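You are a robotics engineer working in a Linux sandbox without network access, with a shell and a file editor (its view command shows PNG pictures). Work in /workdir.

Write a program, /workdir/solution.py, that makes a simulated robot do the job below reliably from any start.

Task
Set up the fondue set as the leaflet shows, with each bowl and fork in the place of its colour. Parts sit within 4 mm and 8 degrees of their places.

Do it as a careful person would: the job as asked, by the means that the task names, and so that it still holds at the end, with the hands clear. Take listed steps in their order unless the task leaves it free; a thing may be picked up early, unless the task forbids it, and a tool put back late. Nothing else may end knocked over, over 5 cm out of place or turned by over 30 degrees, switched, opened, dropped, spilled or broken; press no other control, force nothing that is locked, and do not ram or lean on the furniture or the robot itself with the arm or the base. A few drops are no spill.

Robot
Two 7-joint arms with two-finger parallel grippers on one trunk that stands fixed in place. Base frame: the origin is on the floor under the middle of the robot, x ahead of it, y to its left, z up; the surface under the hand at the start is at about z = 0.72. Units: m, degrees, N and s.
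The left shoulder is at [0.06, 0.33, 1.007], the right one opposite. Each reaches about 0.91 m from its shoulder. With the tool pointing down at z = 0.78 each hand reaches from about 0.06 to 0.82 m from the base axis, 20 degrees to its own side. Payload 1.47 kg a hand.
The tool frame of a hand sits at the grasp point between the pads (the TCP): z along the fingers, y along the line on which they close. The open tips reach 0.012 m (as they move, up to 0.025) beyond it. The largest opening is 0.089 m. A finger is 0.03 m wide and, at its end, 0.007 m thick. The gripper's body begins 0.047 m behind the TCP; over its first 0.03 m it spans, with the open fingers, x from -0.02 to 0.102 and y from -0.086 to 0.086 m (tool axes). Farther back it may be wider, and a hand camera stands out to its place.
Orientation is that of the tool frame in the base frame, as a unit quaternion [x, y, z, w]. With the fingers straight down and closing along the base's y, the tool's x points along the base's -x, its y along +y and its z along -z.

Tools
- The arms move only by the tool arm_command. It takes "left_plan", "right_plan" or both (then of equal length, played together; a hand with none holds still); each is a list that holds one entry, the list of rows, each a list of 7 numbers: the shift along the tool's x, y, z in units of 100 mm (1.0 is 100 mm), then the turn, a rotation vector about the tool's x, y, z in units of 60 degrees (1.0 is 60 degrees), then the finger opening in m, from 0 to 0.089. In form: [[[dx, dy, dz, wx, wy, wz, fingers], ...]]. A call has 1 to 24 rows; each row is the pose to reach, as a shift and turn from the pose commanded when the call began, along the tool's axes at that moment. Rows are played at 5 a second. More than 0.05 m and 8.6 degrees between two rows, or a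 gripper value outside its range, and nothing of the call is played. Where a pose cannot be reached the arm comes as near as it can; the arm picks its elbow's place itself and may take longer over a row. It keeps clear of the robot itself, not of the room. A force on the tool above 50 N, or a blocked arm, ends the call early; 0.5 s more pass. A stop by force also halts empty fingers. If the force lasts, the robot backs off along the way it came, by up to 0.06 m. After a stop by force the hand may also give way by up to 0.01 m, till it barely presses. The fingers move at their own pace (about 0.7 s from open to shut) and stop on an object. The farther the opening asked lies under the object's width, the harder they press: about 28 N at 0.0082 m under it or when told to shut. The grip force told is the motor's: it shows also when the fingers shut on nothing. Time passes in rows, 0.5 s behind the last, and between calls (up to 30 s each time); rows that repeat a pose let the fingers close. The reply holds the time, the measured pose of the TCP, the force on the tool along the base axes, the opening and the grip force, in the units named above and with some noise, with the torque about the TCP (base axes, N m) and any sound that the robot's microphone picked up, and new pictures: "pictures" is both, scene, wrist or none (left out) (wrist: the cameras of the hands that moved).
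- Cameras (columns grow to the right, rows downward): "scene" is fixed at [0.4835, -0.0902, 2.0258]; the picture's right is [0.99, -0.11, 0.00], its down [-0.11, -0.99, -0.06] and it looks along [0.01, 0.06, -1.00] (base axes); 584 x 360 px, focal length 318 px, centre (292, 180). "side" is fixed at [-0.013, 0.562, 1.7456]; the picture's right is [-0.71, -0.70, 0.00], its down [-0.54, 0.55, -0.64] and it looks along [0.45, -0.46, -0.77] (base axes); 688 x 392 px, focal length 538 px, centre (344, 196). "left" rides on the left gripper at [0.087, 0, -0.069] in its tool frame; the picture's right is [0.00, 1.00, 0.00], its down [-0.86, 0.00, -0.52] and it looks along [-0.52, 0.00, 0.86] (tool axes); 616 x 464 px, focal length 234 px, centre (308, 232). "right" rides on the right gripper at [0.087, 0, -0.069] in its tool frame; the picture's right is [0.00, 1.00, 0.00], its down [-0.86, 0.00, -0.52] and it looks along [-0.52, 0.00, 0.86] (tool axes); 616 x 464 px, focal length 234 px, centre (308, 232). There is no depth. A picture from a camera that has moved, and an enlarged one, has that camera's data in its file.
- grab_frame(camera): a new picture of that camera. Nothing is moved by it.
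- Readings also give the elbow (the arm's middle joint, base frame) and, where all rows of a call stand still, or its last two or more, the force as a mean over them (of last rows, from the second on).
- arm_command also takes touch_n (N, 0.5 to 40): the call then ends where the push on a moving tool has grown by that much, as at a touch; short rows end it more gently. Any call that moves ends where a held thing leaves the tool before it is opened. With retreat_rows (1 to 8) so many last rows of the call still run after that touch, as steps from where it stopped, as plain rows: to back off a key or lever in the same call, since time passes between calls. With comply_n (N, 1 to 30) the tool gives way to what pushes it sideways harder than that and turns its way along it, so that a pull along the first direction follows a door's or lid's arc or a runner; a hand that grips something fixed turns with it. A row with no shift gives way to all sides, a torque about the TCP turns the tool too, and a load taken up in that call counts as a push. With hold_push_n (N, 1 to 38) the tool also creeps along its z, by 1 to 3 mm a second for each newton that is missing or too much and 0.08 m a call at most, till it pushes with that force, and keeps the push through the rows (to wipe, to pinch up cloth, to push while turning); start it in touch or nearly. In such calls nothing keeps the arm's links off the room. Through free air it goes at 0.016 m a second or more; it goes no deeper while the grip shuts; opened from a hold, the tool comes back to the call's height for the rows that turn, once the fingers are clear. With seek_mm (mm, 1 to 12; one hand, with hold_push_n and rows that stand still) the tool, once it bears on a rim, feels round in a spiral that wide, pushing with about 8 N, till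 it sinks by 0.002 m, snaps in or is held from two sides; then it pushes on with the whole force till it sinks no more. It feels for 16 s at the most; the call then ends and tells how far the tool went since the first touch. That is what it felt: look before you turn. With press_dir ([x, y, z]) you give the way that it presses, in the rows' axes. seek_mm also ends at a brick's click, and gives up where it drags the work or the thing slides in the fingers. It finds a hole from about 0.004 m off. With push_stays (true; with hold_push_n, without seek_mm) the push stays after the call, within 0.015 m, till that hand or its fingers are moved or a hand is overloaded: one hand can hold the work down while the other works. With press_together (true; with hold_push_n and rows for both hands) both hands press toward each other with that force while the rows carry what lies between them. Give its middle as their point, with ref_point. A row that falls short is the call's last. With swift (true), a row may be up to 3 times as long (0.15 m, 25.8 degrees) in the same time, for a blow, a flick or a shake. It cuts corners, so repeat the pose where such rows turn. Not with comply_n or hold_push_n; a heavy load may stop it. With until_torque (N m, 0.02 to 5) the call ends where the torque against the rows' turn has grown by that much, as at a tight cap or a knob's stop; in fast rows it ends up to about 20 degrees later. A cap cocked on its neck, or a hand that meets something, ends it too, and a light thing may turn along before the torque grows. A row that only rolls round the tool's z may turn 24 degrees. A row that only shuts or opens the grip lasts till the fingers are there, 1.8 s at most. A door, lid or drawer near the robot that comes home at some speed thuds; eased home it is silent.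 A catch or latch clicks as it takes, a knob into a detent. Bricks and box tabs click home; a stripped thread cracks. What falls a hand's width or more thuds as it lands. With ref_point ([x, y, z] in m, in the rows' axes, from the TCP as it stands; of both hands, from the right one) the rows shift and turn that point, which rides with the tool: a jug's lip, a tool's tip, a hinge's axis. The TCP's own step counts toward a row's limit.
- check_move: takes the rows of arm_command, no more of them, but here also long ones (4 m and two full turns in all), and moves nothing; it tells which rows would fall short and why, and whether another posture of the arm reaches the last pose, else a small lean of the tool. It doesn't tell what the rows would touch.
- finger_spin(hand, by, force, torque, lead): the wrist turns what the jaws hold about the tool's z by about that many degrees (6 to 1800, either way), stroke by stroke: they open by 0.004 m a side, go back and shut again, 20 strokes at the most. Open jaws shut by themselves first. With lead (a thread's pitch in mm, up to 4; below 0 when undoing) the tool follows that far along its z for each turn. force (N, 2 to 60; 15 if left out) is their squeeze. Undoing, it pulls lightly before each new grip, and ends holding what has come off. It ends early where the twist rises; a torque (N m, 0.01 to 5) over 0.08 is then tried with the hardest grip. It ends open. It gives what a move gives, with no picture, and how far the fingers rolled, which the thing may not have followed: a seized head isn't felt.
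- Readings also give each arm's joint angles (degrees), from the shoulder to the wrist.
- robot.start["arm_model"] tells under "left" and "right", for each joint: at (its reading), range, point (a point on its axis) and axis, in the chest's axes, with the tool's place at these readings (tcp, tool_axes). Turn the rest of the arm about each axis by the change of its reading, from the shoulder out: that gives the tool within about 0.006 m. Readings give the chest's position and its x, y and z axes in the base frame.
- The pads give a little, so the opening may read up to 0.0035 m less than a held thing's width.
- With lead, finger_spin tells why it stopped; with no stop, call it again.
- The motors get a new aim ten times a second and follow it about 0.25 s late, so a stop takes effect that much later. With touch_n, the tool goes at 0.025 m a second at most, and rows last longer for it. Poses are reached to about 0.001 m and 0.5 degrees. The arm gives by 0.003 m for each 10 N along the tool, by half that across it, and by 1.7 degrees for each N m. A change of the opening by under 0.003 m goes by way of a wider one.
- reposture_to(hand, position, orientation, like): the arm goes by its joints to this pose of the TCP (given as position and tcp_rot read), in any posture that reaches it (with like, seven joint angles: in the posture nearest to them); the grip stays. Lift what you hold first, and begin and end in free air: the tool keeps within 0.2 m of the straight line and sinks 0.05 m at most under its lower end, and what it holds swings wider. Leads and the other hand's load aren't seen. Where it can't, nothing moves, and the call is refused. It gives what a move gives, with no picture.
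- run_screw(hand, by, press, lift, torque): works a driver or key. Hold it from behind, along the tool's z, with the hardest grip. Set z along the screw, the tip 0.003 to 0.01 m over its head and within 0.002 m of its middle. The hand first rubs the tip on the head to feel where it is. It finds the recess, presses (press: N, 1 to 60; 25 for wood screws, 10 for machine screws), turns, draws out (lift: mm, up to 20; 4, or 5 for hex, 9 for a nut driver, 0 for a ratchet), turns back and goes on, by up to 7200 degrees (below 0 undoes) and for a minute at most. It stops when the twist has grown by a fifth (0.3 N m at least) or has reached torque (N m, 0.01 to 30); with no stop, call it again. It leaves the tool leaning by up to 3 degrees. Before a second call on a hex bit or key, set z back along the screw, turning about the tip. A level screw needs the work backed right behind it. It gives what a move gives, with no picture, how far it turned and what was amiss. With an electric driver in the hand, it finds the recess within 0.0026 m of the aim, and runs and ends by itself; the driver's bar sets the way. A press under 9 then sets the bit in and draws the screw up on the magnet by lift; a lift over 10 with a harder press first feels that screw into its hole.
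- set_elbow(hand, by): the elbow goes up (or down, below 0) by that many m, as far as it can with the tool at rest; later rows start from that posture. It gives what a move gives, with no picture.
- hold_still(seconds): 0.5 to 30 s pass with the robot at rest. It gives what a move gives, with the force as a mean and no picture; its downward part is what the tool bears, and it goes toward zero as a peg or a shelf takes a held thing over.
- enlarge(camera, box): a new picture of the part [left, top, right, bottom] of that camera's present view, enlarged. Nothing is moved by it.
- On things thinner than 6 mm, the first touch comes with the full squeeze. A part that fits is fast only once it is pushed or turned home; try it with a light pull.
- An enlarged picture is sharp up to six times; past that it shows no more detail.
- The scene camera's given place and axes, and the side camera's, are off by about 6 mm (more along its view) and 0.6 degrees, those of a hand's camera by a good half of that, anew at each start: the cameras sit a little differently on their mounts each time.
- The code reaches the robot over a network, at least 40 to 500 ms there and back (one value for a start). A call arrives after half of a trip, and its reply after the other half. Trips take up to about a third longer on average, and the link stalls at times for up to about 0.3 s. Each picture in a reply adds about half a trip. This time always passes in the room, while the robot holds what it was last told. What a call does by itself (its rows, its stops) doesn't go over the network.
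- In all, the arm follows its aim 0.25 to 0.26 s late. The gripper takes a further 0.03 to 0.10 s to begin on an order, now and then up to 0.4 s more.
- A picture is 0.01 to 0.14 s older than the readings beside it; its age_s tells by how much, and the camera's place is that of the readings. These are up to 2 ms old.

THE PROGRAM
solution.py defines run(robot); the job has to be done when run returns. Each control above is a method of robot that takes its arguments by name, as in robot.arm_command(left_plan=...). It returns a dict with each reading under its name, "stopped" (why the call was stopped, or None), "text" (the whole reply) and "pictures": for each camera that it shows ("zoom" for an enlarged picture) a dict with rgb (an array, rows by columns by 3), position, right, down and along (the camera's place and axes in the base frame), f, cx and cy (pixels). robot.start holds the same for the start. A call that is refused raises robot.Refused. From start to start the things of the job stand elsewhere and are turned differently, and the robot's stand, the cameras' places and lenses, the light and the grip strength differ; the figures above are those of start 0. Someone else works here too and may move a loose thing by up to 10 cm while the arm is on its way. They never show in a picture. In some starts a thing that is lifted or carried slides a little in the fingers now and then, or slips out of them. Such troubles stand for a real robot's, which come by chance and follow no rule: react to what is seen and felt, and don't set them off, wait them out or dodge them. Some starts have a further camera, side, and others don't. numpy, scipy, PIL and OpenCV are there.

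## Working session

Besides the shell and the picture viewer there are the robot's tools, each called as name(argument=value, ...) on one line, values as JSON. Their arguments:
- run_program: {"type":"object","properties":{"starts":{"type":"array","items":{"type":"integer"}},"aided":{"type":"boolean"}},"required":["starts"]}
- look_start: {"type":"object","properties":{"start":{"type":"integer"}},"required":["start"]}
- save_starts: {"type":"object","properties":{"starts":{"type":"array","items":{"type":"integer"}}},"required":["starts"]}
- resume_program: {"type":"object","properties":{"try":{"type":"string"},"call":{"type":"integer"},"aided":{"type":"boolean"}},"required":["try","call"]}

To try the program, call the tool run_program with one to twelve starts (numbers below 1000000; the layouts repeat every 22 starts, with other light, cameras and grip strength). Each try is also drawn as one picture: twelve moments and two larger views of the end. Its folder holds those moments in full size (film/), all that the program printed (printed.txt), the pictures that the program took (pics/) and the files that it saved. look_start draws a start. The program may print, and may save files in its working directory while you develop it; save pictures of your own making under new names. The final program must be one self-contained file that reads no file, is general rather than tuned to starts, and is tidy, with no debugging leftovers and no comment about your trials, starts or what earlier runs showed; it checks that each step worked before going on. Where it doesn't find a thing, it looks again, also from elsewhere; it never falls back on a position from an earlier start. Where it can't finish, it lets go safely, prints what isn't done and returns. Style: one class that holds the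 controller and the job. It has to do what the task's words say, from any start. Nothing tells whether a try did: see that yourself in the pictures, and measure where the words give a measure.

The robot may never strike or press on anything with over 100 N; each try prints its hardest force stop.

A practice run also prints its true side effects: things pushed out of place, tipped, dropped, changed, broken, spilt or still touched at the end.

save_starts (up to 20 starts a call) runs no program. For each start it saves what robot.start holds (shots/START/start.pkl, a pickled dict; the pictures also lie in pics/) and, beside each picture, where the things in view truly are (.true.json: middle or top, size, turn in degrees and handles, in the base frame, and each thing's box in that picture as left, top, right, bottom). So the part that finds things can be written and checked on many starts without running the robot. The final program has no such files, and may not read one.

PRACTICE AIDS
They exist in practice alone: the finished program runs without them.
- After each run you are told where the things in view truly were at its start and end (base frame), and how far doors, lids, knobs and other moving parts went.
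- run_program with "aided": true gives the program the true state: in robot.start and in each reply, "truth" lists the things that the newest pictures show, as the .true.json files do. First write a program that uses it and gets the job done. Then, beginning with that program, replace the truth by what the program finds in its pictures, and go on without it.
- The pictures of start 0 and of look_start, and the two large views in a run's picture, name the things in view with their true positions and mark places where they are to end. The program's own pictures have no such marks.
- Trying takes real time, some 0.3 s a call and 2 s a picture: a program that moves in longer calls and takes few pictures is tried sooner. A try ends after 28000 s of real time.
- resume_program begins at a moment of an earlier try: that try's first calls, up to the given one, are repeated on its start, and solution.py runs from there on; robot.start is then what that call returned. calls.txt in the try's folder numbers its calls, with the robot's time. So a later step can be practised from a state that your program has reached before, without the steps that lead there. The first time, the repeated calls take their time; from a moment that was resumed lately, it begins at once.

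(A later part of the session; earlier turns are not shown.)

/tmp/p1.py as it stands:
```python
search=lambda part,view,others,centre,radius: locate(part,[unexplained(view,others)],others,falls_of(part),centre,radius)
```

```bash
cd /workdir; sed -n 1,330p src/f_job.py
```

```text
# ---------------------------------------------------------------- the job

SURE = 0.42     # how sure a fit must be for a thing that is where it was expected
PLAIN = 0.55    # and for one that was searched for
# The spots that each hand looks at first, and the areas (middle, radius) in which things are sought first.
SURVEY = {'right': [(0.43, -0.45, TABLE), (0.72, -0.45, TABLE), (0.86, -0.10, 0.82), (0.52, -0.06, TABLE)],
          'left': [(0.44, 0.24, TABLE), (0.73, 0.27, TABLE), (0.86, 0.02, 0.82)]}
AREAS = {'board': ((0.57, -0.05, TABLE), 0.3), 'leaflet': ((0.88, -0.03, TABLE), 0.25)}
WHOLE_TABLE = ((0.6, -0.1, TABLE), 0.65)
PARKING = {'right': tool_pose([0.33, -0.55, 1.12, -30, 0, 0]), 'left': tool_pose([0.33, 0.55, 1.12, 30, 0, 0])}
LINE_OF_SIGHT = np.array([-np.sin(np.radians(15)), 0, np.cos(np.radians(15))])


class FondueSetter:
    """Drives the arms and sets up the fondue set. A step that goes wrong raises RuntimeError."""

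    def __init__(self, robot):
        self.robot = robot
        self.reading = robot.start
        self.shoulders = {hand: np.add(robot.start['arm_model'][hand]['point'][0], robot.start['chest position'])
                          for hand in HANDS}
        self.lenses = {hand: robot.start['pictures'][hand] for hand in HANDS}
        self.cameras = {hand: between(self.tool(hand), camera_pose(self.lenses[hand])) for hand in HANDS}
        self.mounts = {hand: np.eye(4) for hand in HANDS}
        self.openings = dict.fromkeys(HANDS, WIDEST)
        self.active = None
        self.load = None
        self.bumped = False
        self.spoilt = []
        self.vacated = []
        self.parts = [self.new_thing(*step) for step in STEPS]
        self.things = [self.new_thing(name) for name in ('board', 'rack', 'leaflet', 'tray')] + self.parts
        self.board = self.thing('board')

    @staticmethod
    def new_thing(name, colour=None, carrier=None, seat=None):
        return Record(kind=name, shape=SHAPES[name], colour=colour, carrier=carrier, seat=seat, pose=None, base=None,
                      name=f'{colour} {name}' if name in ('bowl', 'fork') else name, last_seen=None, done=False)

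    def thing(self, name):
        return next(thing for thing in self.things if thing.name == name)

    def known(self, but=None):
        return [thing for thing in self.things if thing.pose is not None and thing is not but]

    # ------------------------------------------------------------ moving

    def tool(self, hand):
        result = shifted(np.eye(4), self.reading[f'{hand}_position'])
        result[:3, :3] = Rotation.from_quat(self.reading[f'{hand}_tcp_rot']).as_matrix()
        return result

    def call(self, control, **arguments):
        try:
            self.reading = {**self.reading, **getattr(self.robot, control)(**arguments)}
        except self.robot.Refused as refusal:
            raise RuntimeError(f'{control} was refused: {refusal}') from refusal

    def play(self, hand, poses, **options):
        """Takes the tool through the poses as far as it gets and lets it settle. Tells what stopped it, if anything."""
        poses = [*poses, poses[-1]]
        for first in range(0, len(poses), 24):
            steps = [between(self.tool(hand), place) for place in poses[first:first + 24]]
            rows = [np.r_[step[:3, 3] / 0.1, turn_of(step) / 60, self.openings[hand]].tolist() for step in steps]
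            self.call('arm_command', **{f'{hand}_plan': [rows]}, pictures='none', **options)
            if self.load:
                self.check_load()
            if self.reading['stopped'] or not self.has_reached(hand, poses[first + len(rows) - 1]):
                break
        return self.reading['stopped']

    def slide(self, hand, target, step=0.02, **options):
        return self.play(hand, glide(self.tool(hand), target, step), **options)

    def set_fingers(self, hand, opening):
        self.openings[hand] = float(opening)
        self.play(hand, [self.tool(hand)] * 2)

    def has_reached(self, hand, target, distance=0.008):
        error = between(self.tool(hand), target)
        return length(error[:3, 3]) < distance and length(turn_of(error)) < 3

    def span(self, hand):
        """The widest that the fingers stand on their next move."""
        return max(self.openings[hand], self.reading[f'{hand}_width'])

    def carried(self):
        """Points on what the hand holds, in the tool's axes."""
        return apply(np.linalg.inv(self.load.grasp.place), self.load.part.shape.skin) if self.load else np.zeros((0, 3))

    def obstacles(self):
        return self.known(self.load and self.load.part)

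    def has_room(self, hand, tool, room):
        """Whether the arm, open or with its load, can be at a pose with this much room around it."""
        skin = arm_skin(self.shoulders[hand], tool[None], self.span(hand), self.carried())
        return (np.isfinite(strain(arm_posture(self.shoulders[hand], tool[None]))[0])
                and free_room(skin, self.obstacles(), room) >= room)

    def travel(self, hand, target):
        """Takes the tool to a pose on a way that is clear, with the other arm out of the way."""
        if self.active != hand:
            if self.active:
                self.travel(self.active, PARKING[self.active])
            self.active = hand
        for _ in range(3):
            self.raise_elbow(hand)
            start = self.tool(hand)
            path = clear_path(self.shoulders[hand], start, target, self.span(hand), self.carried(), self.obstacles(),
                              0.025 if self.load else 0.038)
            if path is None:
                if self.has_room(hand, start, 0.01):
                    break
                self.slide(hand, shifted(start, 0.04 * UP), 0.01, touch_n=8)
            elif self.play(hand, [*path, path[-1]]):
                self.back_off(hand, [start, *path])
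                break
            elif self.has_reached(hand, target):
                return
            elif self.has_room(hand, self.tool(hand), 0.05):
                self.reposture(hand, self.tool(hand))
        self.spoilt.append(target)
        raise RuntimeError(f'the {hand} hand ' + ('met something' if self.bumped else 'found no way'))

    def back_off(self, hand, path):
        """Goes a few steps back along a path on which the arm met something."""
        self.bumped = True
        errors = [between(self.tool(hand), place) for place in path]
        nearest = np.argmin([length(error[:3, 3]) + length(turn_of(error)) / 300 for error in errors])
        for place in path[nearest::-1][1:4]:
            self.slide(hand, place, 0.01, touch_n=15)

    def raise_elbow(self, hand):
        """Brings an elbow that has swung aside back on top, where the planning expects it."""
        offset = arm_posture(self.shoulders[hand], self.tool(hand)[None]).elbow[0] - self.reading[f'{hand}_elbow']
        if length(offset) > 0.12 and offset[2] > 0.01:
            with contextlib.suppress(RuntimeError):
                self.call('set_elbow', hand=hand, by=float(offset[2]))

    def reposture(self, hand, tool):
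        """Takes the arm by its joints into its usual posture for a pose of the tool."""
        self.call('reposture_to', hand=hand, position=tool[:3, 3].tolist(),
                  orientation=Rotation.from_matrix(tool[:3, :3]).as_quat().tolist(),
                  like=arm_posture(self.shoulders[hand], tool[None]).joints[0].tolist())

    # ------------------------------------------------------------ looking

    def view(self, hand, *points):
        """A picture of the hand's camera, enlarged to the points."""
        lens = self.lenses[hand]
        local = unapply(self.tool(hand) @ self.cameras[hand] @ self.mounts[hand], np.vstack(points))
        pixels = local[:, :2] / np.maximum(local[:, 2:], 0.02) * lens['f'] + [lens['cx'], lens['cy']]
        size = np.array(lens['rgb'].shape[1::-1])
        box = np.r_[np.clip(pixels.min(axis=0) - 10, 0, size - 100), np.clip(pixels.max(axis=0) + 10, 100, size)]
        self.call('enlarge', camera=hand, box=box.astype(int).tolist())
        picture = self.reading['pictures']['zoom']
        body = Record(pose=camera_pose(picture) @ np.linalg.inv(self.cameras[hand]),
                      shape=Record(solids=fingers(round(self.reading[f'{hand}_width'] / MM))[0]))
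        view = make_view(picture, hand, body)
        view.camera = view.given @ self.mounts[hand]
        return view

    def close_views(self, hand, part, tools):
        """Views of a part from each of the tool's poses."""
        views = []
        for tool in tools:
            if not self.has_reached(hand, tool, 0.003):
                self.travel(hand, tool)
            around = circle(part.shape.radius + 0.02, apply(part.pose, part.shape.middle * UP), 0.01)[0]
            views.append(self.view(hand, skin_at(part), around))
        return views

    def beside(self, hand, tool):
        """A free pose near the tool's that gives a second view of what is under it."""
        sides = sorted((-1, 1), key=lambda side: side * tool[:3, 1] @ (tool[:3, 3] - self.tool(hand)[:3, 3]))
        choices = [shifted(tool, rise * UP + side * 0.05 * tool[:3, 1]) for rise in (0.02, 0.05, 0.09) for side in sides]
        return next((choice for choice in choices if self.has_room(hand, choice, 0.02)), shifted(tool, 0.05 * UP))

    def look_at(self, spot, radius, hand=None, swing=0, lean=15):
        """A view of the surroundings of a spot, with the tool as near to the swing and lean as the arm allows."""
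        spot, distance = np.array(spot), max(0.24, 1.85 * radius)
        hand = self.load.hand if self.load else hand or min(
            HANDS, key=lambda name: length(spot - self.shoulders[name]) - 0.15 * (name == self.active))
        shoulder = self.shoulders[hand]
        choices = np.array(list(itertools.product(range(-90, 91, 15), range(0, 61, 10), (1, 1.25, 1.5))), float)
        tools = tool_pose(np.c_[np.zeros((len(choices), 3)), choices[:, 0] + heading(spot - shoulder), choices[:, 1],
                                np.zeros(len(choices))])
        tools[:, :3, 3] = spot - np.einsum('nij,nj->ni', tools[:, :3, :3],
                                           LINE_OF_SIGHT * distance * choices[:, 2:] + self.cameras[hand][:3, 3])
        costs = (strain(arm_posture(shoulder, tools)) + np.abs(choices[:, 0] - swing) / 40
                 + np.abs(choices[:, 1] - lean) / 20 + 3 * choices[:, 2])
        self.openings[hand] = 0.0 if self.load else WIDEST
        for index in np.argsort(costs)[:np.isfinite(costs).sum()]:
            if self.has_room(hand, tools[index], 0.03):
                self.travel(hand, tools[index])
                return self.view(hand, *(circle(radius, spot + UP * height, 0.02)[0] for height in (0, 0.03)))
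        raise RuntimeError(f'the {hand} hand cannot look there')

    def move_to(self, thing, place):
        """Notes a thing's new pose, and that of what sits in it."""
        before, thing.pose = thing.pose, place
        for part in self.known():
            if part.base is thing:
                self.move_to(part, place @ between(before, part.pose))

    def accept(self, thing, found, least=SURE):
        """Takes over the pose at which a thing was found, if that is sure enough. Tells whether it is."""
        if found.sure >= least:
            self.move_to(thing, found.pose)
        return found.sure >= least

    def lose(self, part):
        part.last_seen, part.pose, part.base, part.done = part.pose, None, None, False

    def measure(self, part, views):
        """Corrects the pose of a part at rest by the views, and notes in which seat it is."""
        if not self.accept(part, settle(part, views, self.known(part))):
            self.lose(part)
            raise RuntimeError(f'the {part.name} is not where it was')
        self.note_seat(part)

    def note_seat(self, part):
        """Notes whether a part sits in a seat, and whether that is its place."""
        part.base, part.done = None, False
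        for base, seat in self.seats_for(part):
            place = self.seat_pose(base, seat)
            distance, tilt, spin = misplacement(part, place)
            if distance < 0.0035 and tilt < 4:
                part.base, part.done = base, (base.name, seat) == (part.carrier, part.seat) and spin < 5
                self.move_to(part, pose(np.r_[middle_of(part)[:2] if part.shape.slender else part.pose[:2, 3], place[2, 3]],
                                        'z', heading(part.pose[:3, 0])))

    def seats_for(self, part):
        """The free seats that a part of this kind fits, as the carrier and the place in it."""
        seats = [(self.thing(other.carrier), other.seat) for other in self.parts if other.kind == part.kind]
        seats += [(self.thing('rack'), seat) for seat in RACK_SEATS.get(part.kind, ())]
        return [(base, seat) for base, seat in seats if base.pose is not None and (base.done or base.kind not in KINDS)
                and not any(length(other.pose[:3, 3] - self.seat_pose(base, seat)[:3, 3]) < 0.008
                            for other in self.known(part) if other.kind == part.kind)]

    def seat_pose(self, base, seat, spin=0):
        along = heading(base.pose[:3, 1]) if base.kind == 'rack' else heading(self.board.pose[:3, 0])
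        return pose(apply(base.pose, np.array(seat) * MM), 'z', along + spin)

    def in_seats(self, part, views, seats):
        """Copies of a part fitted to the views in each of the seats."""
        trials = [placed(part, self.seat_pose(base, seat)) for base, seat in seats]
        return [refine(trial, showing(trial, views), self.known(part), SEATED, reach=0.004) for trial in trials]

    def spot_standing(self, thing, views, centre, radius):
        """Searches the views for a thing as it stands when it is laid out. Tells whether they plainly show it."""
        others = self.known(thing)
        if thing.kind in RACK_SEATS:
            findings = self.in_seats(thing, views, [seat for seat in self.seats_for(thing) if seat[0].kind == 'rack'])
        else:
            findings = locate(thing, views, others, stances_of(thing), np.array(centre), radius)
        if not findings:
            return False
        if thing.kind not in KINDS:
            return self.accept(thing, fittest(findings), PLAIN - 0.05)
        found = surest(findings)
        thing.last_seen = found.pose
        found = best_spun(found, showing(found, views), others)
        if self.accept(thing, found, SURE if thing.shape.slender else PLAIN):
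            self.note_seat(thing)
        return thing.pose is not None

    def spot_anyhow(self, part, view, centre, radius):
        """Searches a view for a part in any pose, and makes sure of it from two sides. Tells whether it is found."""
        others = self.known(part)
        findings = (self.in_seats(part, [view], self.seats_for(part))
                    + locate(part, [view], others, falls_of(part), np.array(centre), radius))
        doubted = []
        for found in sorted(findings, key=lambda found: -found.sure):
            middle = middle_of(found)
            if found.sure < 0.25 or len(doubted) == 3:
                break
            if any(length(middle - earlier) < 0.02 for earlier in doubted):
                continue
            views = [self.look_at(middle, part.shape.reach + 0.04, swing=swing, lean=35) for swing in (-55, 55)]
            ray = (view.camera[:3, 3] - middle) / (view.camera[2, 3] - middle[2])
            trials = [placed(part, shifted(found.pose, rise * ray)) for rise in (0, -0.02, 0.02, 0.045, 0.08)]
            found = fittest(refine(trial, views + [view], others, FALLEN, reach=0.012) for trial in trials)
            found = refine(found, views + [view], others, FALLEN, changes(about_x=(0, -20, 20), about_y=(-20, 20)))
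            found = best_spun(best_flipped(found, views, others), views, others)
            if not crowded(found, others) and self.accept(part, found, SURE if part.shape.slender else PLAIN):
                self.note_seat(part)
                return True
            doubted.append(middle)
        return False

    def find(self, thing):
        """Looks for a thing around where it was last seen, then all over the table. Tells whether it is found."""
        spots = [(spot, 0.25, swing) for swing in (45, -45) for hand in HANDS for spot in SURVEY[hand]]
        last = thing.last_seen if thing.pose is None else thing.pose
        if last is not None:
            near = np.r_[apply(last, thing.shape.middle)[:2], TABLE + 0.02]
            spots.sort(key=lambda entry: length(entry[0] - near))
            spots = [(near, 0.13 + thing.shape.reach, swing) for swing in (0, 70, -70)] + spots
        for spot, radius, swing in spots:
            try:
                view = self.look_at(spot, radius, swing=swing)
                if (self.spot_anyhow(thing, view, spot, radius) if thing.kind in KINDS
                        else self.spot_standing(thing, [view], spot, radius)):
                    return True
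            except RuntimeError as setback:
                print(f'Setback: {setback}.')
        return False

    def check_furniture(self, thing):
        """Measures the board or the rack anew from two sides, and searches for it if it is gone. Gives the views."""
        for _ in range(2):
            views = [self.look_at(middle_of(thing), 0.19, swing=swing, lean=35) for swing in (-40, 40)]
            if self.accept(thing, refine(thing, views, self.known(thing), FLAT, reach=0.012), PLAIN):
                break
            if not self.find(thing):
                raise RuntimeError(f'the {thing.name} is not to be seen')
        return views

    def calibrate(self, views):
        """Corrects the mounts of the hand cameras, and so the views, by looking at the board from all sides."""
        close = [self.look_at(middle_of(self.board) - 0.03 * UP, 0.18, hand, swing, lean)
                 for hand in HANDS[::-1] for swing, lean in ((-75, 15), (0, 40), (75, 15))]
        for reach, used in ((0.015, close), (0.006, views + close), (0.003, views + close)):
            fit(self.board, used, [], FLAT, reach, mounts=self.mounts)
            for view in views + close:
                view.camera = view.given @ self.mounts[view.hand]
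        if refine(self.board, close, [], FLAT, reach=0.003).sure < 0.6:
```

```bash
cd /workdir; sed -n 330,620p src/f_job.py
```

```text
        if refine(self.board, close, [], FLAT, reach=0.003).sure < 0.6:
            raise RuntimeError('the cameras could not be calibrated on the board')

    def survey(self):
        """Looks the table over and finds all things."""
        views = [self.look_at(spot, 0.25, hand) for hand in HANDS for spot in SURVEY[hand]]
        for thing in map(self.thing, ('board', 'leaflet', 'rack')):
            if not self.spot_standing(thing, views, *AREAS.get(thing.kind, WHOLE_TABLE)) and not self.find(thing):
                raise RuntimeError(f'the {thing.name} is not to be seen')
            if thing is self.board:
                self.calibrate(views)
        forks = apply(self.thing('rack').pose, np.array([0.05, 0, 0.06]))
        views += [self.look_at(forks, 0.19, swing=swing, lean=45) for swing in (-30, 30)]
        for part in sorted(self.parts, key=lambda part: (part.kind == 'cup', -part.shape.reach)):
            self.spot_standing(part, views, *WHOLE_TABLE)
        for part in self.parts:
            if part.pose is None:
                self.find(part)
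        for part in map(self.thing, ('ring', 'pot', 'lid')):
            if part.pose is not None and self.spot_standing(self.thing('tray'), views, middle_of(part) * (1 - UP) + TABLE * UP, 0.2):
                break

    # ------------------------------------------------------------ choosing moves

    def goals_in(self, part, base, seat, spins):
        return [Record(base=base, seat=seat, spin=spin, depth=KINDS[part.kind].depth,
                       pose=self.seat_pose(base, seat, spin)) for spin in spins]

    def stops_for(self, part):
        """Places where a part can wait to be gripped anew, in groups that serve the next move alike."""
        period, others = KINDS[part.kind].period, self.known(part)
        for base, seat in self.seats_for(part):
            for spin in range(0, period or 1, 30):
                yield self.goals_in(part, base, seat, range(spin, spin + 360, period or 10))
        spots = self.vacated + [apply(thing.pose, np.array(spot) * MM) for thing in others
                                for spot in FLAT_SPOTS.get(thing.kind, ())]
        spots.sort(key=lambda spot: length(spot - (0.5, 0, TABLE)))
        stances = [(0, turn) for turn in range(0, period or 1, 30) if not part.shape.slender]
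        stances += [(90, turn) for turn in range(0, 360, 30) if part.pose[2, 2] < 0.5]
        for tilt, turn in stances:
            places = [shifted(resting(part, tilt, turn, 0), spot) for spot in spots]
            free = [place for place in places
                    if free_room(apply(place, part.shape.skin) + 0.012 * UP, others, 0.011) >= 0.011]
            for place in free[:3]:
                yield [Record(base=None, depth=0.0, pose=place @ pose(angles=spin))
                       for spin in range(0, 360, 360 if period == 360 else 10)]

    def plan(self, part, straight=True):
        """The next move for a part: into its place, or to a stop on the way from which that is easier."""
        hands = [self.load.hand] if self.load else sorted(HANDS, key=lambda hand: hand != self.active)
        shoulders, others = {hand: self.shoulders[hand] for hand in hands}, self.known(part)
        held = self.load and self.load.grasp
        finals = self.goals_in(part, self.thing(part.carrier), part.seat, range(0, 360, KINDS[part.kind].period or 10))
        move = best_move(part, finals, shoulders, others, self.spoilt, held=held) if straight else None
        limit, makeshifts = move.cost if move else np.inf, []
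        for stops in self.stops_for(part):
            if limit < 4:
                break
            first = best_move(part, stops, shoulders, others, self.spoilt, limit - 2.5, held)
            if first:
                parked = Record(**{**vars(part), 'pose': first.goal.pose, 'base': first.goal.base})
                second = best_move(parked, finals, self.shoulders, others, self.spoilt, limit - 2 - first.cost)
                makeshifts.append(first)
                if second:
                    move, limit = first, 2 + first.cost + second.cost
        if not move and not makeshifts:
            if not self.load:
                self.lose(part)
            raise RuntimeError(f'no hand can bring the {part.name} to its place')
        return move or min(makeshifts, key=lambda first: first.cost - 10 * first.goal.pose[2, 2])

    # ------------------------------------------------------------ handling

    def above(self, part, grasp):
        """The tool's pose on its way to a grasp, with the fingertips well over the part."""
        tool = part.pose @ grasp.place
        tips = apply(tool, fingers(round(grasp.width / MM))[1])[:, 2].min()
        return shifted(tool, (skin_at(part)[:, 2].max() - tips + 0.03) * way_in(tool))

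    def approach(self, part):
        """Brings an open hand over a part and measures it from there, till the chosen grasp holds good."""
        for _ in range(4):
            move, base, expected = self.plan(part), part.base, skin_at(part)
            self.openings[move.hand] = move.grasp.opening
            above = self.above(part, move.grasp)
            views = self.close_views(move.hand, part, [self.beside(move.hand, above), above])
            try:
                self.measure(part, views)
            except RuntimeError:
                if base and base.kind not in KINDS:
                    self.check_furniture(base)
                raise
            if length(skin_at(part) - expected).max() < 0.012 and np.isfinite(crowding(
                    self.shoulders[move.hand], part.pose @ move.grasp.place, move.grasp.opening, self.known())):
                return move
        raise RuntimeError(f'the {part.name} cannot be measured')

    def pick(self, part, hand, grasp):
        """Grips a part from above it and lifts it."""
        target = part.pose @ grasp.place
        self.slide(hand, shifted(self.above(part, grasp), -0.02 * way_in(target)), 0.01, touch_n=4)
        self.slide(hand, target, 0.01, touch_n=4)
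        if self.has_reached(hand, target, 0.0035):
            self.set_fingers(hand, 0)
        if abs(self.reading[f'{hand}_width'] - grasp.width) > min(0.0045, 0.6 * grasp.width):
            self.spoilt.append(target)
            self.set_fingers(hand, grasp.opening)
            self.slide(hand, self.above(part, grasp), 0.01, touch_n=15)
            raise RuntimeError(f'the grip on the {part.name} missed')
        grasp.place = grasp.place @ pose(between(target, self.tool(hand))[:3, 3] * [1, 0, 1])
        if not part.base and not part.shape.slender and skin_at(part)[:, 2].min() < TABLE + 0.002 and part.pose[2, 2] > 0.999:
            self.vacated.append(np.r_[part.pose[:2, 3], TABLE])
        rise = HOVER + (KINDS[part.kind].depth if part.base else 0.02)
        self.load = Record(part=part, hand=hand, grasp=grasp, width=self.reading[f'{hand}_width'], rechecked=0)
        part.base, part.done = None, False
        if self.slide(hand, shifted(self.tool(hand), rise * UP), 0.01, touch_n=20):
            self.spoilt.append(target)
            self.slide(hand, target, 0.005, touch_n=4)
            self.let_go()
            raise RuntimeError(f'the {part.name} does not come free')

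    def check_load(self):
        """Follows the held part with the tool, and notices when the fingers have lost it."""
        load = self.load
        load.part.pose = self.tool(load.hand) @ np.linalg.inv(load.grasp.place)
        if self.reading[f'{load.hand}_width'] < 0.4 * load.width:
            self.load = None
            self.lose(load.part)
            raise RuntimeError(f'the {load.part.name} slipped out of the fingers')

    def sight_in(self, goal, doubtful):
        """Measures the seat and the held part in one picture. Unless it is doubtful, the part is likely to have stayed fast."""
        part, hand, grasp = self.load.part, self.load.hand, self.load.grasp
        view = self.view(hand, skin_at(part), circle(0.07, goal.pose[:3, 3] + goal.depth * UP, 0.01)[0])
        tool, others = view.body.pose, self.known(part)
        part.pose = tool @ np.linalg.inv(grasp.place)
        pads = pose(apply(tool, grasp.contact), 'z', heading(tool[:3, 1]) - 90)
        findings = [refine(part, [view], others, play, starts, reach, pads) for play, starts, reach in SLIPS]
        self.accept(part, fittest(findings) if doubtful else plainest(*findings), 0.3)
        grasp.place = between(part.pose, tool)
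        if goal.base:
            furniture = self.board if goal.base.kind in KINDS else goal.base
            found = refine(furniture, [view], self.known(furniture), SHIFTED, reach=0.004)
            if not self.accept(furniture, found, 0.35) and not self.load.rechecked:
                raise RuntimeError(f'the {furniture.name} is not where it was')
            goal.pose = self.seat_pose(goal.base, goal.seat, goal.spin)

    def hover(self, goal, doubtful):
        """Brings the held part over its goal and corrects its place there. Tells whether it can go down from there."""
        hand, grasp, height = self.load.hand, self.load.grasp, (goal.depth + HOVER) * UP
        for _ in range(3):
            if not self.has_reached(hand, shifted(goal.pose @ grasp.place, height), 0.005):
                self.travel(hand, shifted(goal.pose @ grasp.place, height))
            self.sight_in(goal, doubtful)
            seated, doubtful = goal.pose @ grasp.place, False
            if np.isinf(crowding(self.shoulders[hand], seated, grasp.width + ROOM / 2, self.obstacles())):
                break
            if self.has_reached(hand, shifted(seated, height), 0.006):
                return True
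        return False

    def set_in(self, seated, depth):
        """Lowers the held part till it bears, and feels around if that is on the rim. Tells whether it went in."""
        hand = self.load.hand
        line_down = shifted(seated, (depth + 0.006) * UP)
        self.slide(hand, line_down, 0.01, touch_n=4)
        for spiral in (3, 5, None):
            line_down[2, 3] = seated[2, 3] - (0.007 if depth else 0.02)
            self.slide(hand, line_down, max(0.002, depth / 18), touch_n=4)
            line_down = self.tool(hand)
            if not (spiral and depth and 0.003 < line_down[2, 3] - seated[2, 3] < 0.02):
                break
            self.play(hand, [line_down] * 6, hold_push_n=4, seek_mm=spiral, press_dir=(-line_down[2, :3]).tolist())
            line_down = self.tool(hand)
        short = line_down[2, 3] - seated[2, 3]
        if (-0.004 < short < np.clip(depth - 0.005, 0.003, 0.02) if depth else short < 0.01) and angle(
                line_down[:3, 2], seated[:3, 2]) < 3:
            return True
        self.slide(hand, shifted(line_down, (depth + HOVER - short) * UP), 0.01, touch_n=20)
        return False

    def put(self, goal):
        """Sets the held part down at its goal, lets go and looks how it rests.

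        The camera hardly sees a slender part turn between the pads, so after a miss such turns are tried."""
        part, hand, grasp = self.load.part, self.load.hand, self.load.grasp
        turn = np.degrees(0.006 / length(apply(grasp.place, grasp.contact)))
        for misses, turns in enumerate((0, 0, 1, -1, 2, -2, 3, -3) if part.shape.slender and goal.base else (0, 0)):
            if not self.hover(goal, doubtful=misses == 1):
                break
            place = twisted(grasp, turns * turn)
            if self.set_in(goal.pose @ place, goal.depth):
                grasp.place, part.pose = place, self.tool(hand) @ np.linalg.inv(place)
                self.let_go()
                part.pose, part.base = goal.pose, goal.base
                self.measure(part, self.close_views(hand, part, [self.tool(hand), self.beside(hand, self.tool(hand))]))
                return
        self.spoilt.append(goal.pose @ grasp.place)
        raise RuntimeError(f'the {part.name} does not go where it should')

    def let_go(self):
        load, self.load = self.load, None
        self.set_fingers(load.hand, load.grasp.opening)
        self.slide(load.hand, self.above(load.part, load.grasp), 0.01, touch_n=15)

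    # ------------------------------------------------------------ the whole job

    def set_up(self, part):
        """Brings a part to its place, starting over after each setback. Tells whether there was one."""
        self.spoilt, setbacks = [], []
        for _ in range(25):
            try:
                if self.bumped:
                    self.review()
                if self.load:
                    self.load.rechecked += 1
                    self.check_furniture(self.board)
                    self.put(self.plan(part, straight=self.load.rechecked % 2).goal)
                elif part.pose is None and not self.find(part):
                    break
                else:
                    move = self.approach(part)
                    if not part.done:
                        self.pick(part, move.hand, move.grasp)
                        self.put(move.goal)
                if part.done:
                    return bool(setbacks)
            except RuntimeError as setback:
                print(f'Setback: {setback}.')
                setbacks.append(str(setback))
                if setbacks[-4:].count(str(setback)) == 4:
                    break
        raise RuntimeError(f'the {part.name} could not be set in its place')

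    def review(self):
        """Looks at the board from two sides and measures again the parts that should sit on it uncovered."""
        views, self.bumped = self.check_furniture(self.board), False
        for part in self.parts:
            cover = KINDS[part.kind].cover
            if part.done and not (cover and self.thing(cover).done):
                try:
                    self.measure(part, views)
                except RuntimeError as setback:
                    print(f'Setback: {setback}.')

    def stand_back(self):
        """Sets down what is still held and takes the hands clear."""
        try:
            if self.load:
                self.put(self.plan(self.load.part, straight=False).goal)
        except RuntimeError:
            if self.load:
                self.slide(self.load.hand, shifted(self.tool(self.load.hand), -0.3 * UP), 0.01, touch_n=4)
                self.let_go()
        self.travel(self.active, PARKING[self.active])

    def work(self):
        try:
            for hand in HANDS[::-1]:
                self.reposture(hand, PARKING[hand])
            self.survey()
            for _ in range(2 * len(self.parts)):
                to_do = [part for part in self.parts if not part.done]
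                if to_do and (self.set_up(to_do[0]) or len(to_do) == 1):
                    self.review()
        except RuntimeError as trouble:
            print(f'Stopped: {trouble}.')
        try:
            self.stand_back()
        except RuntimeError as trouble:
            print(f'The hands may not be clear: {trouble}.')
        left_over = [part.name for part in self.parts if not part.done]
        print(f'Not done: {", ".join(left_over)}.' if left_over else 'The fondue set is set up.')


def run(robot):
    FondueSetter(robot).work()
```

```bash
cd /workdir; cat dev/mk.sh dev/build.sh dev/trace.py dev/stress.py; cat dev/mock.py
```

```text
#!/bin/bash
# usage: mk.sh "args for core 1" "args for core 2"
cd /workdir; export OMP_NUM_THREADS=1 OPENBLAS_NUM_THREADS=1
(timeout 560 python dev/mock.py $1 > /tmp/a.txt 2>&1 & timeout 560 python dev/mock.py $2 > /tmp/b.txt 2>&1; wait); cut -c1-200 /tmp/a.txt /tmp/b.txt | uniq -c | sed 's/^ *1 //' | head -${3:-60}
#!/bin/bash
# usage: build.sh [extra dev files...]
cd /workdir; cat src/a_head.py src/b_shapes.py src/c_arm.py src/d_sight.py src/e_plan.py src/f_job.py "$@" > solution.py; python -m py_compile solution.py && wc -l solution.py


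# ======== development trace (not part of the final program)
import pickle, time, traceback
_log = open('log.txt', 'w'); _views = []; _state = Record(truth=[], calls=0, job=None, t0=time.time())
def say(*a): print(f"[{_state.calls} {_state.job.reading.get('time_s', 0):.0f}s]", *a, file=_log, flush=True)
_NAMES = {'cup': 'candle cup', 'tea light': 'tea light', 'ring': 'pot ring', 'pot': 'fondue pot', 'lid': 'fondue lid', 'leg': 'stand leg', 'board': 'fondue board'}
def true_of(t):
    n = _NAMES.get(t.kind, f'{t.colour} dip bowl' if t.kind == 'bowl' else f'{t.colour} fondue fork')
    c = [x for x in _state.truth if x['name'] == n]
    return min(c, key=lambda x: length(np.array(x['centre']) - apply(t.pose, t.shape.middle))) if c and t.pose is not None else None
def versus(t):
    if t.pose is None: return 'lost'
    x = true_of(t); s = f"{apply(t.pose, t.shape.middle).round(4)} tilt {angle(t.pose[:3, 2], UP):.1f} yaw {heading(t.pose[:3, 0]):.1f}"
    if x: s += f" | err {((apply(t.pose, t.shape.middle) - x['centre']) / MM).round(1)} true tilt {x['tilt']} yaw {x['yaw']}"
    return s
class Proxy:
    def __init__(s, r): s._r = r
    def __getattr__(s, n):
        f = getattr(s._r, n)
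        if n in ('start', 'Refused'): return f
        def g(**k):
            _state.calls += 1
            try: r = f(**k)
            except s._r.Refused as e: say('REFUSED', n, e); raise
            if r.get('truth') is not None and r.get('pictures'): _state.truth = r['truth']
            if n == 'arm_command':
                h = 'right' if 'right_plan' in k else 'left'; J = _state.job; T0 = J.tool(h); row = k[h + '_plan'][0][-1]
                want = T0 @ nudge(np.r_[np.array(row[:3]) * 0.1, np.radians(row[3:6]) * 60]); old = J.reading; J.reading = r; T = J.tool(h); J.reading = old
                q = np.array(r[h + '_joint angles']); nat = arm_posture(J.shoulders[h], T[None]).joints[0]
                say(f"   {h[0]} n{len(k[h + '_plan'][0])} {'T%g' % k['touch_n'] if 'touch_n' in k else ''}{'SEEK' if 'seek_mm' in k else ''} at {coordinates_of(T)[:3].round(4)} {coordinates_of(T)[3:].round(1)} miss {((T[:3, 3] - want[:3, 3]) / MM).round(1)} {length(turn_of(between(T, want))):.1f} w {r[h + '_width'] / MM:.1f} F {r[h + '_ft_force']} el {length(np.array(r[h + '_elbow']) - arm_posture(J.shoulders[h], T[None]).elbow[0]) / MM:.0f}",
                    ('STOP ' + str(r['stopped'])) if r['stopped'] else '', *[f'{a}={b}' for a, b in r.items() if 'sound' in a or 'heard' in a], q.round().tolist() if r['stopped'] and 'touch' not in r['stopped'] else '')
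                if not r['stopped'] and 'seek_mm' not in k and length(T[:3, 3] - want[:3, 3]) > 0.008: say('SHORT', r['text'][:300].replace(chr(10), ' '), q.round().tolist())
            elif n == 'set_elbow':
                h = k['hand']; J = _state.job; T0 = J.tool(h); old = J.reading; J.reading = r; T = J.tool(h); J.reading = old; nat = arm_posture(J.shoulders[h], T[None]).elbow[0]
                say('   set_elbow', round(k['by'], 3), r['stopped'], f"el {length(old[h + '_elbow'] - nat) / MM:.0f} -> {length(r[h + '_elbow'] - nat) / MM:.0f} tool moved {length(T[:3, 3] - T0[:3, 3]) / MM:.1f}")
            elif n != 'enlarge': say('  ', n, r['stopped'])
            return r
        return g
def wrap(name, after=None, before=None):
    f = getattr(FondueSetter, name)
    def g(self, *a, **k):
        if before: before(self, *a, **k)
        r = f(self, *a, **k)
        if after: after(self, r, *a, **k)
        return r
    setattr(FondueSetter, name, g)
def snapshot(J): return [(t.name, t.kind, t.colour, None if t.pose is None else t.pose.copy()) for t in J.things]
def after_view(J, v, hand, *pts):
    v.call = _state.calls
    _views.append(dict(call=_state.calls, hand=hand, mount=J.mounts[hand].copy(), tool=v.body.pose, width=J.reading[hand + '_width'], before=snapshot(J), truth=_state.truth, fits=[], held=J.load.part.name if J.load else None))
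wrap('view', after_view)
_accept = FondueSetter.accept
def accept(J, t, found, least=SURE):
    p0 = t.pose; r = _accept(J, t, found, least)
    moved = '' if p0 is None else ((apply(found.pose, t.shape.middle) - apply(p0, t.shape.middle)) / MM).round(1)
    say('accept', t.name, 'OK' if r else 'FAILED', f'{found.sure:.2f} moved {moved}', versus(found))
    if _views: _views[-1]['fits'].append((t.name, found.pose if p0 is None else p0, found.pose, found.sure, [i for i, x in enumerate(J.things) if x is t][0]))
    return r
FondueSetter.accept = accept
wrap('note_seat', lambda J, r, t: say('seat', t.name, t.base and t.base.name, t.done) if t.base else None)
wrap('spot_standing', lambda J, r, t, *a, **k: None if r else say('spot_standing', t.name, r))
wrap('spot_anyhow', lambda J, r, t, *a, **k: say('spot_anyhow', t.name, r, f'cpu {time.process_time():.0f}'))
wrap('plan', lambda J, m, p, *a, **k: say('PLAN', p.name, m.hand, f"lean {coordinates_of(m.grasp.place)[4]:.0f} width {m.grasp.width / MM:.0f} cost {m.cost:.2f} to {(m.goal.base.name, m.goal.seat, m.goal.spin) if m.goal.base else m.goal.pose[:3, 3].round(3)} cpu {time.process_time():.0f}"))
wrap('set_in', lambda J, r, seated, d: say('set_in', r, f'left {(J.tool(J.load.hand)[2, 3] - seated[2, 3]) / MM:.1f}'))
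wrap('survey', lambda J, r: say('mounts', [np.r_[m[:3, 3] / MM, turn_of(m)].round(2) for m in J.mounts.values()], f'cpu {time.process_time():.0f}'))
wrap('set_up', lambda J, r, p: say('DONE', p.name))
_print = print
def print(*a, **k):
    _print(*a, **k)
    if 'file' not in k: say('PRINT', *a)
def run(robot):
    J = _state.job = FondueSetter(Proxy(robot))
    try: J.work(); verdict(J)
    except Exception: say(traceback.format_exc()); _print(traceback.format_exc()[-600:])
    finally:
        pickle.dump(dict(views=_views, end=snapshot(J), mounts=J.mounts), open('trace.pkl', 'wb')); say(f'real {time.time() - _state.t0:.0f}s cpu {time.process_time():.0f}s')
def verdict(J):
    _state.calls += 1; T = J.robot._r.grab_frame(camera='scene').get('truth')
    if not T: return
    say('TRUTH', T)


# ======== development: lets parts fall on the way, and goes on past parts that fail
_P, _KINDS = 0.6, tuple(KINDS)
_seen = set(); _S = Record(rng=None, tally=[])
_play = FondueSetter.play
def play(J, hand, poses, **o):
    if _S.rng is None: _S.rng = np.random.default_rng(int(abs(J.robot.start['pictures']['scene']['position'][0]) * 1e6))
    if J.load and not o and len(poses) > 6 and id(J.load.part) not in _seen:
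        part = J.load.part; _seen.add(id(part))
        if part.kind in _KINDS and _S.rng.random() < _P:
            k = int(_S.rng.integers(1, len(poses) - 2))
            if k > 4: _play(J, hand, poses[:k - 3])
            way = poses[k - 3 if k > 4 else 0:k + 3]; steps = [between(J.tool(hand), p) for p in way]
            rows = [np.r_[s[:3, 3] / 0.1, turn_of(s) / 60, 0.0 if i < len(way) - 3 else min(WIDEST, J.load.width + 0.03)].tolist() for i, s in enumerate(steps)]
            J.call('arm_command', **{f'{hand}_plan': [rows]}, pictures='none'); part.pose = J.tool(hand) @ np.linalg.inv(J.load.grasp.place)
            say('DROP', part.name, middle_of(part).round(3), f'foot {skin_at(part)[:, 2].min():.3f}'); _S.tally.append([part.name, _state.calls, None])
            J.call('hold_still', seconds=1)
            return _play(J, hand, [J.tool(hand)] * 4)
    return _play(J, hand, poses, **o)
FondueSetter.play = play
_set_up = FondueSetter.set_up
def set_up(J, part):
    needs = [p for p in J.parts if getattr(p, 'skipped', 0) and (p.name == part.carrier or part.kind == 'ring' and p.kind == 'leg')]
    try:
        if needs: raise RuntimeError('skipped')
        r = _set_up(J, part); res = 'ok'
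    except RuntimeError as e:
        say('GIVEUP', part.name, e); part.skipped = part.done = True; r = not needs; res = 'FAIL'
        if J.load:
            with contextlib.suppress(RuntimeError): J.stand_back()
        if not needs and part.pose is None: part.pose = pose((2, 0, 0))
        if part.pose is None: part.pose = pose((2, 0, 0))
    for t in _S.tally:
        if t[2] is None and t[0] == part.name: t[2] = f'{res} in {_state.calls - t[1]}'; say('RESULT', *t)
    return r
FondueSetter.set_up = set_up
_measure = FondueSetter.measure
FondueSetter.measure = lambda J, part, views: None if getattr(part, 'skipped', 0) else _measure(J, part, views)
print = lambda *a, **k: _print(*a, **k) if 'file' in k else say('PRINT', *a)
# usage: mock.py [-d p] layouts...  -- runs the job's logic against a kinematic stand-in with true perception; -d: chance of a drop per carrying call
src=open('/workdir/dev/p1.py').read(); exec(src[:src.index("if __name__")])
import traceback
class Refused(Exception): pass
class Mock:
    Refused=Refused
    def __init__(m,s,drop,seed):
        m.W=world(s); m.start=pickle.load(open(ROOT+f'shots/{s}/start.pkl','rb')); m.rng=np.random.default_rng(seed); m.drop=drop
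        m.T={h:m.W.tool(h) for h in HANDS}; m.w={h:0.089 for h in HANDS}; m.held=None; m.rows=0; m.calls=0; m.pics=0; m.events=[]
    def reading(m,stopped=None):
        r={'stopped':stopped}
        for h in HANDS: r[h+'_position']=m.T[h][:3,3].copy(); r[h+'_tcp_rot']=Rotation.from_matrix(m.T[h][:3,:3]).as_quat(); r[h+'_width']=m.w[h]; r[h+'_elbow']=arm_posture(m.W.shoulders[h],m.T[h][None]).elbow[0]
        return r
    def support(m,p):
        for base,seat in [(m.W.thing(o.carrier),o.seat) for o in m.W.parts if o.kind==p.kind]+[(m.W.thing('rack'),s) for s in RACK_SEATS.get(p.kind,())]:
            at=m.W.seat_pose(base,seat)[:3,3]
            if base.pose is not None and length((at-p.pose[:3,3])[:2])<0.003 and p.pose[2,2]>0.99 and abs(p.pose[2,3]-at[2])<0.1 and (base.kind not in KINDS or base.pose[2,3]>0.728): return p.pose[2,3]-at[2]
        if p.kind=='ring': return skin_at(p)[:,2].min()-TABLE if length(p.pose[:2,3]-m.W.thing('tray').pose[:2,3])>0.14 else skin_at(p)[:,2].min()-TABLE-0.008
        low=skin_at(p)[:,2].min(); c=middle_of(p); floor=TABLE
        for n in ('tray','rack','board'):
            t=m.W.thing(n); s=t.shape.solids[0]
            if (np.abs(unapply(t.pose@s.place,c))[:2]<s.half[:2]).all(): floor=TABLE+2*s.half[2]
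        return low-floor
    def arm_command(m,pictures=None,touch_n=None,**k):
        h='right' if 'right_plan' in k else 'left'; rows=np.array(k[h+'_plan'][0]); json.dumps(k); assert 1<=len(rows)<=24; m.calls+=1
        T0=m.T[h]; P=[T0@nudge(np.r_[r[:3]*0.1,np.radians(r[3:6]*60)]) for r in rows]
        for a,b in zip([T0]+P,P):
            d=between(a,b); assert length(d[:3,3])<=0.05 and length(turn_of(d))<=8.6,(length(d[:3,3]),length(turn_of(d)))
        for T,r in zip(P,rows):
            m.rows+=1; down=T[2,3]<m.T[h][2,3]-1e-5; m.T[h]=T; assert 0<=r[6]<=0.089
            if m.held and m.held[0]==h:
                _,p,g=m.held; p.pose=T@g
                if r[6]>m.w[h]: m.held=None; m.w[h]=r[6]; p.pose=shifted(p.pose,-UP*m.support(p))
                elif touch_n and down and (gap:=m.support(p))<0: m.T[h]=shifted(T,-gap*UP); p.pose=m.T[h]@g; return m.reading('touch')
            elif r[6]==0 and m.w[h]>0:
                near=[(length(skin_at(p)-T[:3,3]).min(),i) for i,p in enumerate(m.W.parts) if p.pose is not None]
                p=m.job.parts[0]; best=None
                for d,i in sorted(near)[:3]:
                    p=m.W.parts[i]; L=unapply(T,skin_at(p)); L=L[(np.abs(L[:,0])<0.017)&(np.abs(L[:,1])<m.w[h]/2)&(L[:,2]<0.025)&(L[:,2]>-0.02)]
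                    if len(L):
                        w=min([g.width for g in KINDS[p.kind].grips]+[0.0763],key=lambda w:abs(w+ROOM-m.w[h]))
                        if abs(w+ROOM-m.w[h])<0.002: best=p,w; break
                if best: m.held=(h,best[0],between(T,best[0].pose)); m.w[h]=best[1]
                else: m.w[h]=0
            else: m.w[h]=r[6]
        if m.held and len(rows)>6 and not touch_n and m.rng.random()<m.drop:
            _,p,g=m.held; m.held=None; m.w[h]=0; tilt=90 if p.shape.slender else m.rng.choice([0,0,0,110,180]) if p.kind=='bowl' else 0
            for _ in range(100):
                p.pose=shifted(resting(p,tilt,m.rng.uniform(0,360),TABLE),np.r_[m.T[h][:2,3]+m.rng.normal(size=2)*0.06,0]); p.pose=shifted(p.pose,-UP*m.support(p))
                if free_room(skin_at(p)+0.004*UP,m.W.known(p),0.01)>0.002: break
            print('   DROP',p.name,tilt,middle_of(p).round(3)); return m.reading('left the tool')
        return m.reading()
    def enlarge(m,camera,box):
        json.dumps(box); m.pics+=1; C=m.T[camera]@m.W.cameras[camera]; L=m.start['pictures'][camera]; assert box[2]>box[0] and box[3]>box[1]
        k=min(616/(box[2]-box[0]),464/(box[3]-box[1]))/4
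        return {'pictures':{'zoom':dict(rgb=np.zeros((116,154,3),np.uint8),position=C[:3,3],right=C[:3,0],down=C[:3,1],along=C[:3,2],f=L['f']*k,cx=77+(L['cx']-(box[0]+box[2])/2)*k,cy=58+(L['cy']-(box[1]+box[3])/2)*k)}}
    def reposture_to(m,hand,position,orientation,like):
        m.T[hand]=shifted(np.eye(4),position); m.T[hand][:3,:3]=Rotation.from_quat(orientation).as_matrix(); return m.reading()
def trues(thing,views): return [t for t in M.W.things if t.name==thing.name and t.pose is not None and any(within(v,project(v,skin_at(t))).mean()>(0.5 if t.kind in KINDS else 0.02) for v in views)]
def refine(thing,views,others,play,starts=changes(),reach=0.008,frame=None):
    found=placed(thing,thing.pose); found.sure=0.1; found.evidence=0
    for t in trues(thing,views):
        if length(middle_of(t)-middle_of(thing))<reach+0.004 and angle(t.pose[:3,2],thing.pose[:3,2])<30: found.pose,found.sure,found.evidence=t.pose.copy(),0.8,50
    return found
def locate(thing,views,others,stances,centre,radius):
    out=[Record(**{**vars(thing),'pose':t.pose.copy(),'sure':0.8,'evidence':50}) for t in trues(thing,views) if length((middle_of(t)-centre)[:2])<radius]
    return [f for f in out if not crowded(f,others)]
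def fit(*a,**k): pass
def certainty(*a): return 0.8
args=sys.argv[1:]; drop=0
if args[0]=='-d': drop=float(args[1]); args=args[2:]
for s in map(int,args):
    t0=time.time(); M=Mock(s%22,drop,s); J=M.job=FondueSetter(M); print('start',s)
    try: J.work()
    except Exception: print(traceback.format_exc()[-900:])
    bad=[p.name for p in M.W.parts if p.kind!='leg' and (misplacement(p,M.W.seat_pose(M.W.thing(p.carrier),p.seat))>np.array([0.004,8,8])).any()]
    print(f'   {M.calls} calls {M.rows/5+M.calls*0.9+M.pics*0.5:.0f}s sim {M.pics} pics, cpu {time.time()-t0:.0f}s, wrong: {bad}',flush=True)
```

```bash
cd /workdir; cat dev/fb.py; cat /tmp/p1.py; cat dev/two.sh dev/fmt.sh dev/lg.sh; cat dev/cases.py
```

```text
# bench: finding fallen parts in the first wide view after each drop.  usage: fb.py part/2 [patch.py]
exec(open('/workdir/dev/lib.py').read())
import re
NAMES={'cup':'candle cup','tea light':'tea light','ring':'pot ring','pot':'fondue pot','lid':'fondue lid','leg':'stand leg'}
def tname(n): return NAMES.get(n) or (n.replace('bowl','dip bowl').replace('fork','fondue fork'))
def falls(runs=('017',)):
    out=[]
    for d in sorted(d for r in runs for d in glob.glob(ROOT+f'runs/{r}_start*')):
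        T,E=load_run(os.path.basename(d))
        for l in open(d+'/log.txt'):
            m=re.match(r'\[(\d+) \d+s\] DROP (.*) \[(.*)\] foot (\S+)',l)
            if not m or m[2]=='blue fork': continue
            c,name,at=int(m[1]),m[2],np.array(m[3].split(),float); es=[e for e in E if e[0]['call']>c]; snap=es[0][0]['before']
            i=[i for i,e in enumerate(snap) if e[0]==name and e[3] is None][0]; kn=[apply(e[3],SHAPES[e[1]].middle) for e in snap if e[0]==name and e[3] is not None]
            cs=[x for x in es[0][0]['truth'] if x['name']==tname(name) and all(length(k-x['centre'])>0.01 for k in kn)]
            if cs: x=min(cs,key=lambda x:length(np.array(x['centre'])-at))
            if cs and length((at-x['centre'])[:2])<0.15: out.append((f"{d.split('start')[-1]}:{c}",es[:40],i,at,x))
    return out
def world_of(e):
    th=things_from(e[0]['before'])
    return th,[t for t in th if t.pose is not None and t.pose[0,3]<1.5]
if __name__=='__main__':
    half=int(sys.argv[1]); search=lambda part,view,others,centre,radius: locate(part,[view],others,falls_of(part),centre,radius)
    for f in sys.argv[2:]: exec(open(f).read())
    F=[f for n,f in enumerate(falls()) if 'bowl' not in f[4]['name'] or f[4]['tilt']>10 or n%4==0]
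    for tag,es,i,at,x in F[half::2]:
        th,others=world_of(es[0]); part=th[i]; v=run_view(es[0]); t0=time.time()
        fs=sorted(search(part,v,others,np.r_[at[:2],TABLE+0.02],0.13+part.shape.reach),key=lambda f:-f.sure); c=np.array(x['centre']); ray=unit(c-v.camera[:3,3])
        miss=[length(np.cross(middle_of(f)-c,ray)) for f in fs]; good=[k for k,m in enumerate(miss) if m<0.015]; bad=[f for f,m in zip(fs,miss) if m>=0.015]
        print(f"{tag} {part.name} t{x['tilt']}",f"{'+' if good[0]==0 else '~'}{fs[good[0]].sure:.2f} t{angle(fs[good[0]].pose[:3,2],UP):.0f}" if good else 'MISSED',f"/{bad[0].sure:.2f}" if bad else '',f'{time.time()-t0:.0f}s',flush=True)
search=lambda part,view,others,centre,radius: locate(part,[unexplained(view,others)],others,falls_of(part),centre,radius)
#!/bin/bash
# usage: two.sh script args...  -- runs script 0 args and script 1 args side by side
cd /workdir; export OMP_NUM_THREADS=1 OPENBLAS_NUM_THREADS=1; s=$1; shift
(timeout 570 python $s 0 "$@" > /tmp/a.txt 2>&1 & timeout 570 python $s 1 "$@" > /tmp/b.txt 2>&1; wait); cat /tmp/a.txt /tmp/b.txt
#!/bin/bash
cat /tmp/a.txt /tmp/b.txt | sed -E 's/ (red|green|yellow) (bowl|fork)/ \2/; s/0\.([0-9][0-9])/.\1/g' | sort -k2,2 -k1,1 | paste -d'|' - - - -
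#!/bin/bash
# usage: lg.sh run from to [m]  (m: with moves)
f=$(ls -d /workdir/runs/$1|head -1)/log.txt
awk -F'[[ ]' -v a=$2 -v b=$3 '$2>=a && $2<=b' $f | { if [ -z "$4" ]; then grep -v '\]    [lr] n'; else cat; fi; } | sed -E 's/np.float64\(([-0-9]*)[^)]*\)/\1/g; s/STOP stopped in row ([0-9]+) \([a-z]* hand\): the force on the tool ch.*/TOUCH r\1/; s/ +/ /g; s/\[ /[/g; s/ \]/]/g; s/^\[([0-9]+) [0-9]+s\]/\1/; s/ yaw [-0-9.]+//g; s/ cpu [0-9]+//; s/accept //; s/0\.([0-9]{3})[0-9]/.\1/g; s/ true tilt/ t/' | uniq | cut -c1-${W:-170}
# worlds at the moments when a dropped part had been found
exec(open('/workdir/dev/lib.py').read())
import re
def job_from(snap):
    J=FondueSetter(Record(start=pickle.load(open(ROOT+'shots/0/start.pkl','rb')),Refused=KeyError))
    for t,e in zip(J.things,snap): t.pose=None if e[3] is None or e[3][0,3]>1.5 else e[3].copy()
    for p in J.parts:
        if p.pose is not None: J.note_seat(p)
    return J
def collect(runs):
    out=[]
    for d in sorted(d for r in runs for d in glob.glob(ROOT+f'runs/{r}_start*')):
        L=open(d+'/log.txt').read().split('\n'); T=pickle.load(open(d+'/trace.pkl','rb'))['views']; old=[]
        for i,l in enumerate(L):
            m=re.match(r'\[(\d+) \d+s\] spot_anyhow (.*) True',l)
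            if not m: continue
            v=[v for v in T if v['call']==int(m[1])][0]; f=v['fits'][-1]; snap=list(v['before']); snap[f[4]]=(*snap[f[4]][:3],f[2])
            e=re.search(r'err \[(.*?)\]',L[i-1]+L[i-2])
            if e and length(np.array(e[1].split(),float))>25 or any(length(f[2][:3,3]-o)<0.01 for o in old): continue
            old.append(f[2][:3,3]); out.append((d.split('/')[-1].replace('_start',' ')+':'+m[1],snap,f[4],'no hand' in L[i+1]))
    return out
def top_view(J,part,size=300,half=0.16,extra=()):
    im=np.full((size,size,3),255,np.uint8); c=middle_of(part); px=lambda P:np.c_[-(P-c)[:,1],-(P-c)[:,0]]*size/2/half+size/2
    pts=[(p[2],p,(255,0,0) if t is part else None) for t in J.known() for p in apply(t.pose,np.vstack([skin_of(s,0.003) for s in t.shape.solids])) if length((p-c)[:2])<half*1.5]
    pts.sort(key=lambda e:e[0]+(e[2] is not None)); U=px(np.array([e[1] for e in pts])).astype(int)
    for (z,p,col),u in zip(pts,U): g=int(np.clip(235-(z-.72)*1800,0,255)); cv2.circle(im,tuple(map(int,u)),2,col or (g,g,g),-1)
    for P,col in extra:
        for u in px(P).astype(int): cv2.circle(im,tuple(map(int,u)),1,col,-1)
    return im
def sheet(ims,n=5):
    while len(ims)%n: ims.append(0*ims[0])
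    save(np.vstack([np.hstack([cv2.rectangle(i,(0,0),i.shape[1::-1],(0,0,255),1) for i in ims[k:k+n]]) for k in range(0,len(ims),n)]))
if __name__=='__main__':
    C=collect(sys.argv[1:]); pickle.dump(C,open('/tmp/cases.pkl','wb')); ims=[]
    for name,snap,i,bad in C:
        if bad:
            J=job_from(snap); im=top_view(J,J.things[i],260); cv2.putText(im,f'{name[2:]} t{angle(J.things[i].pose[:3,2],UP):.0f} z{middle_of(J.things[i])[2]:.3f}',(3,14),0,0.5,(0,0,255),1); ims.append(im)
    print(len(C),len(ims)); sheet(ims)
```

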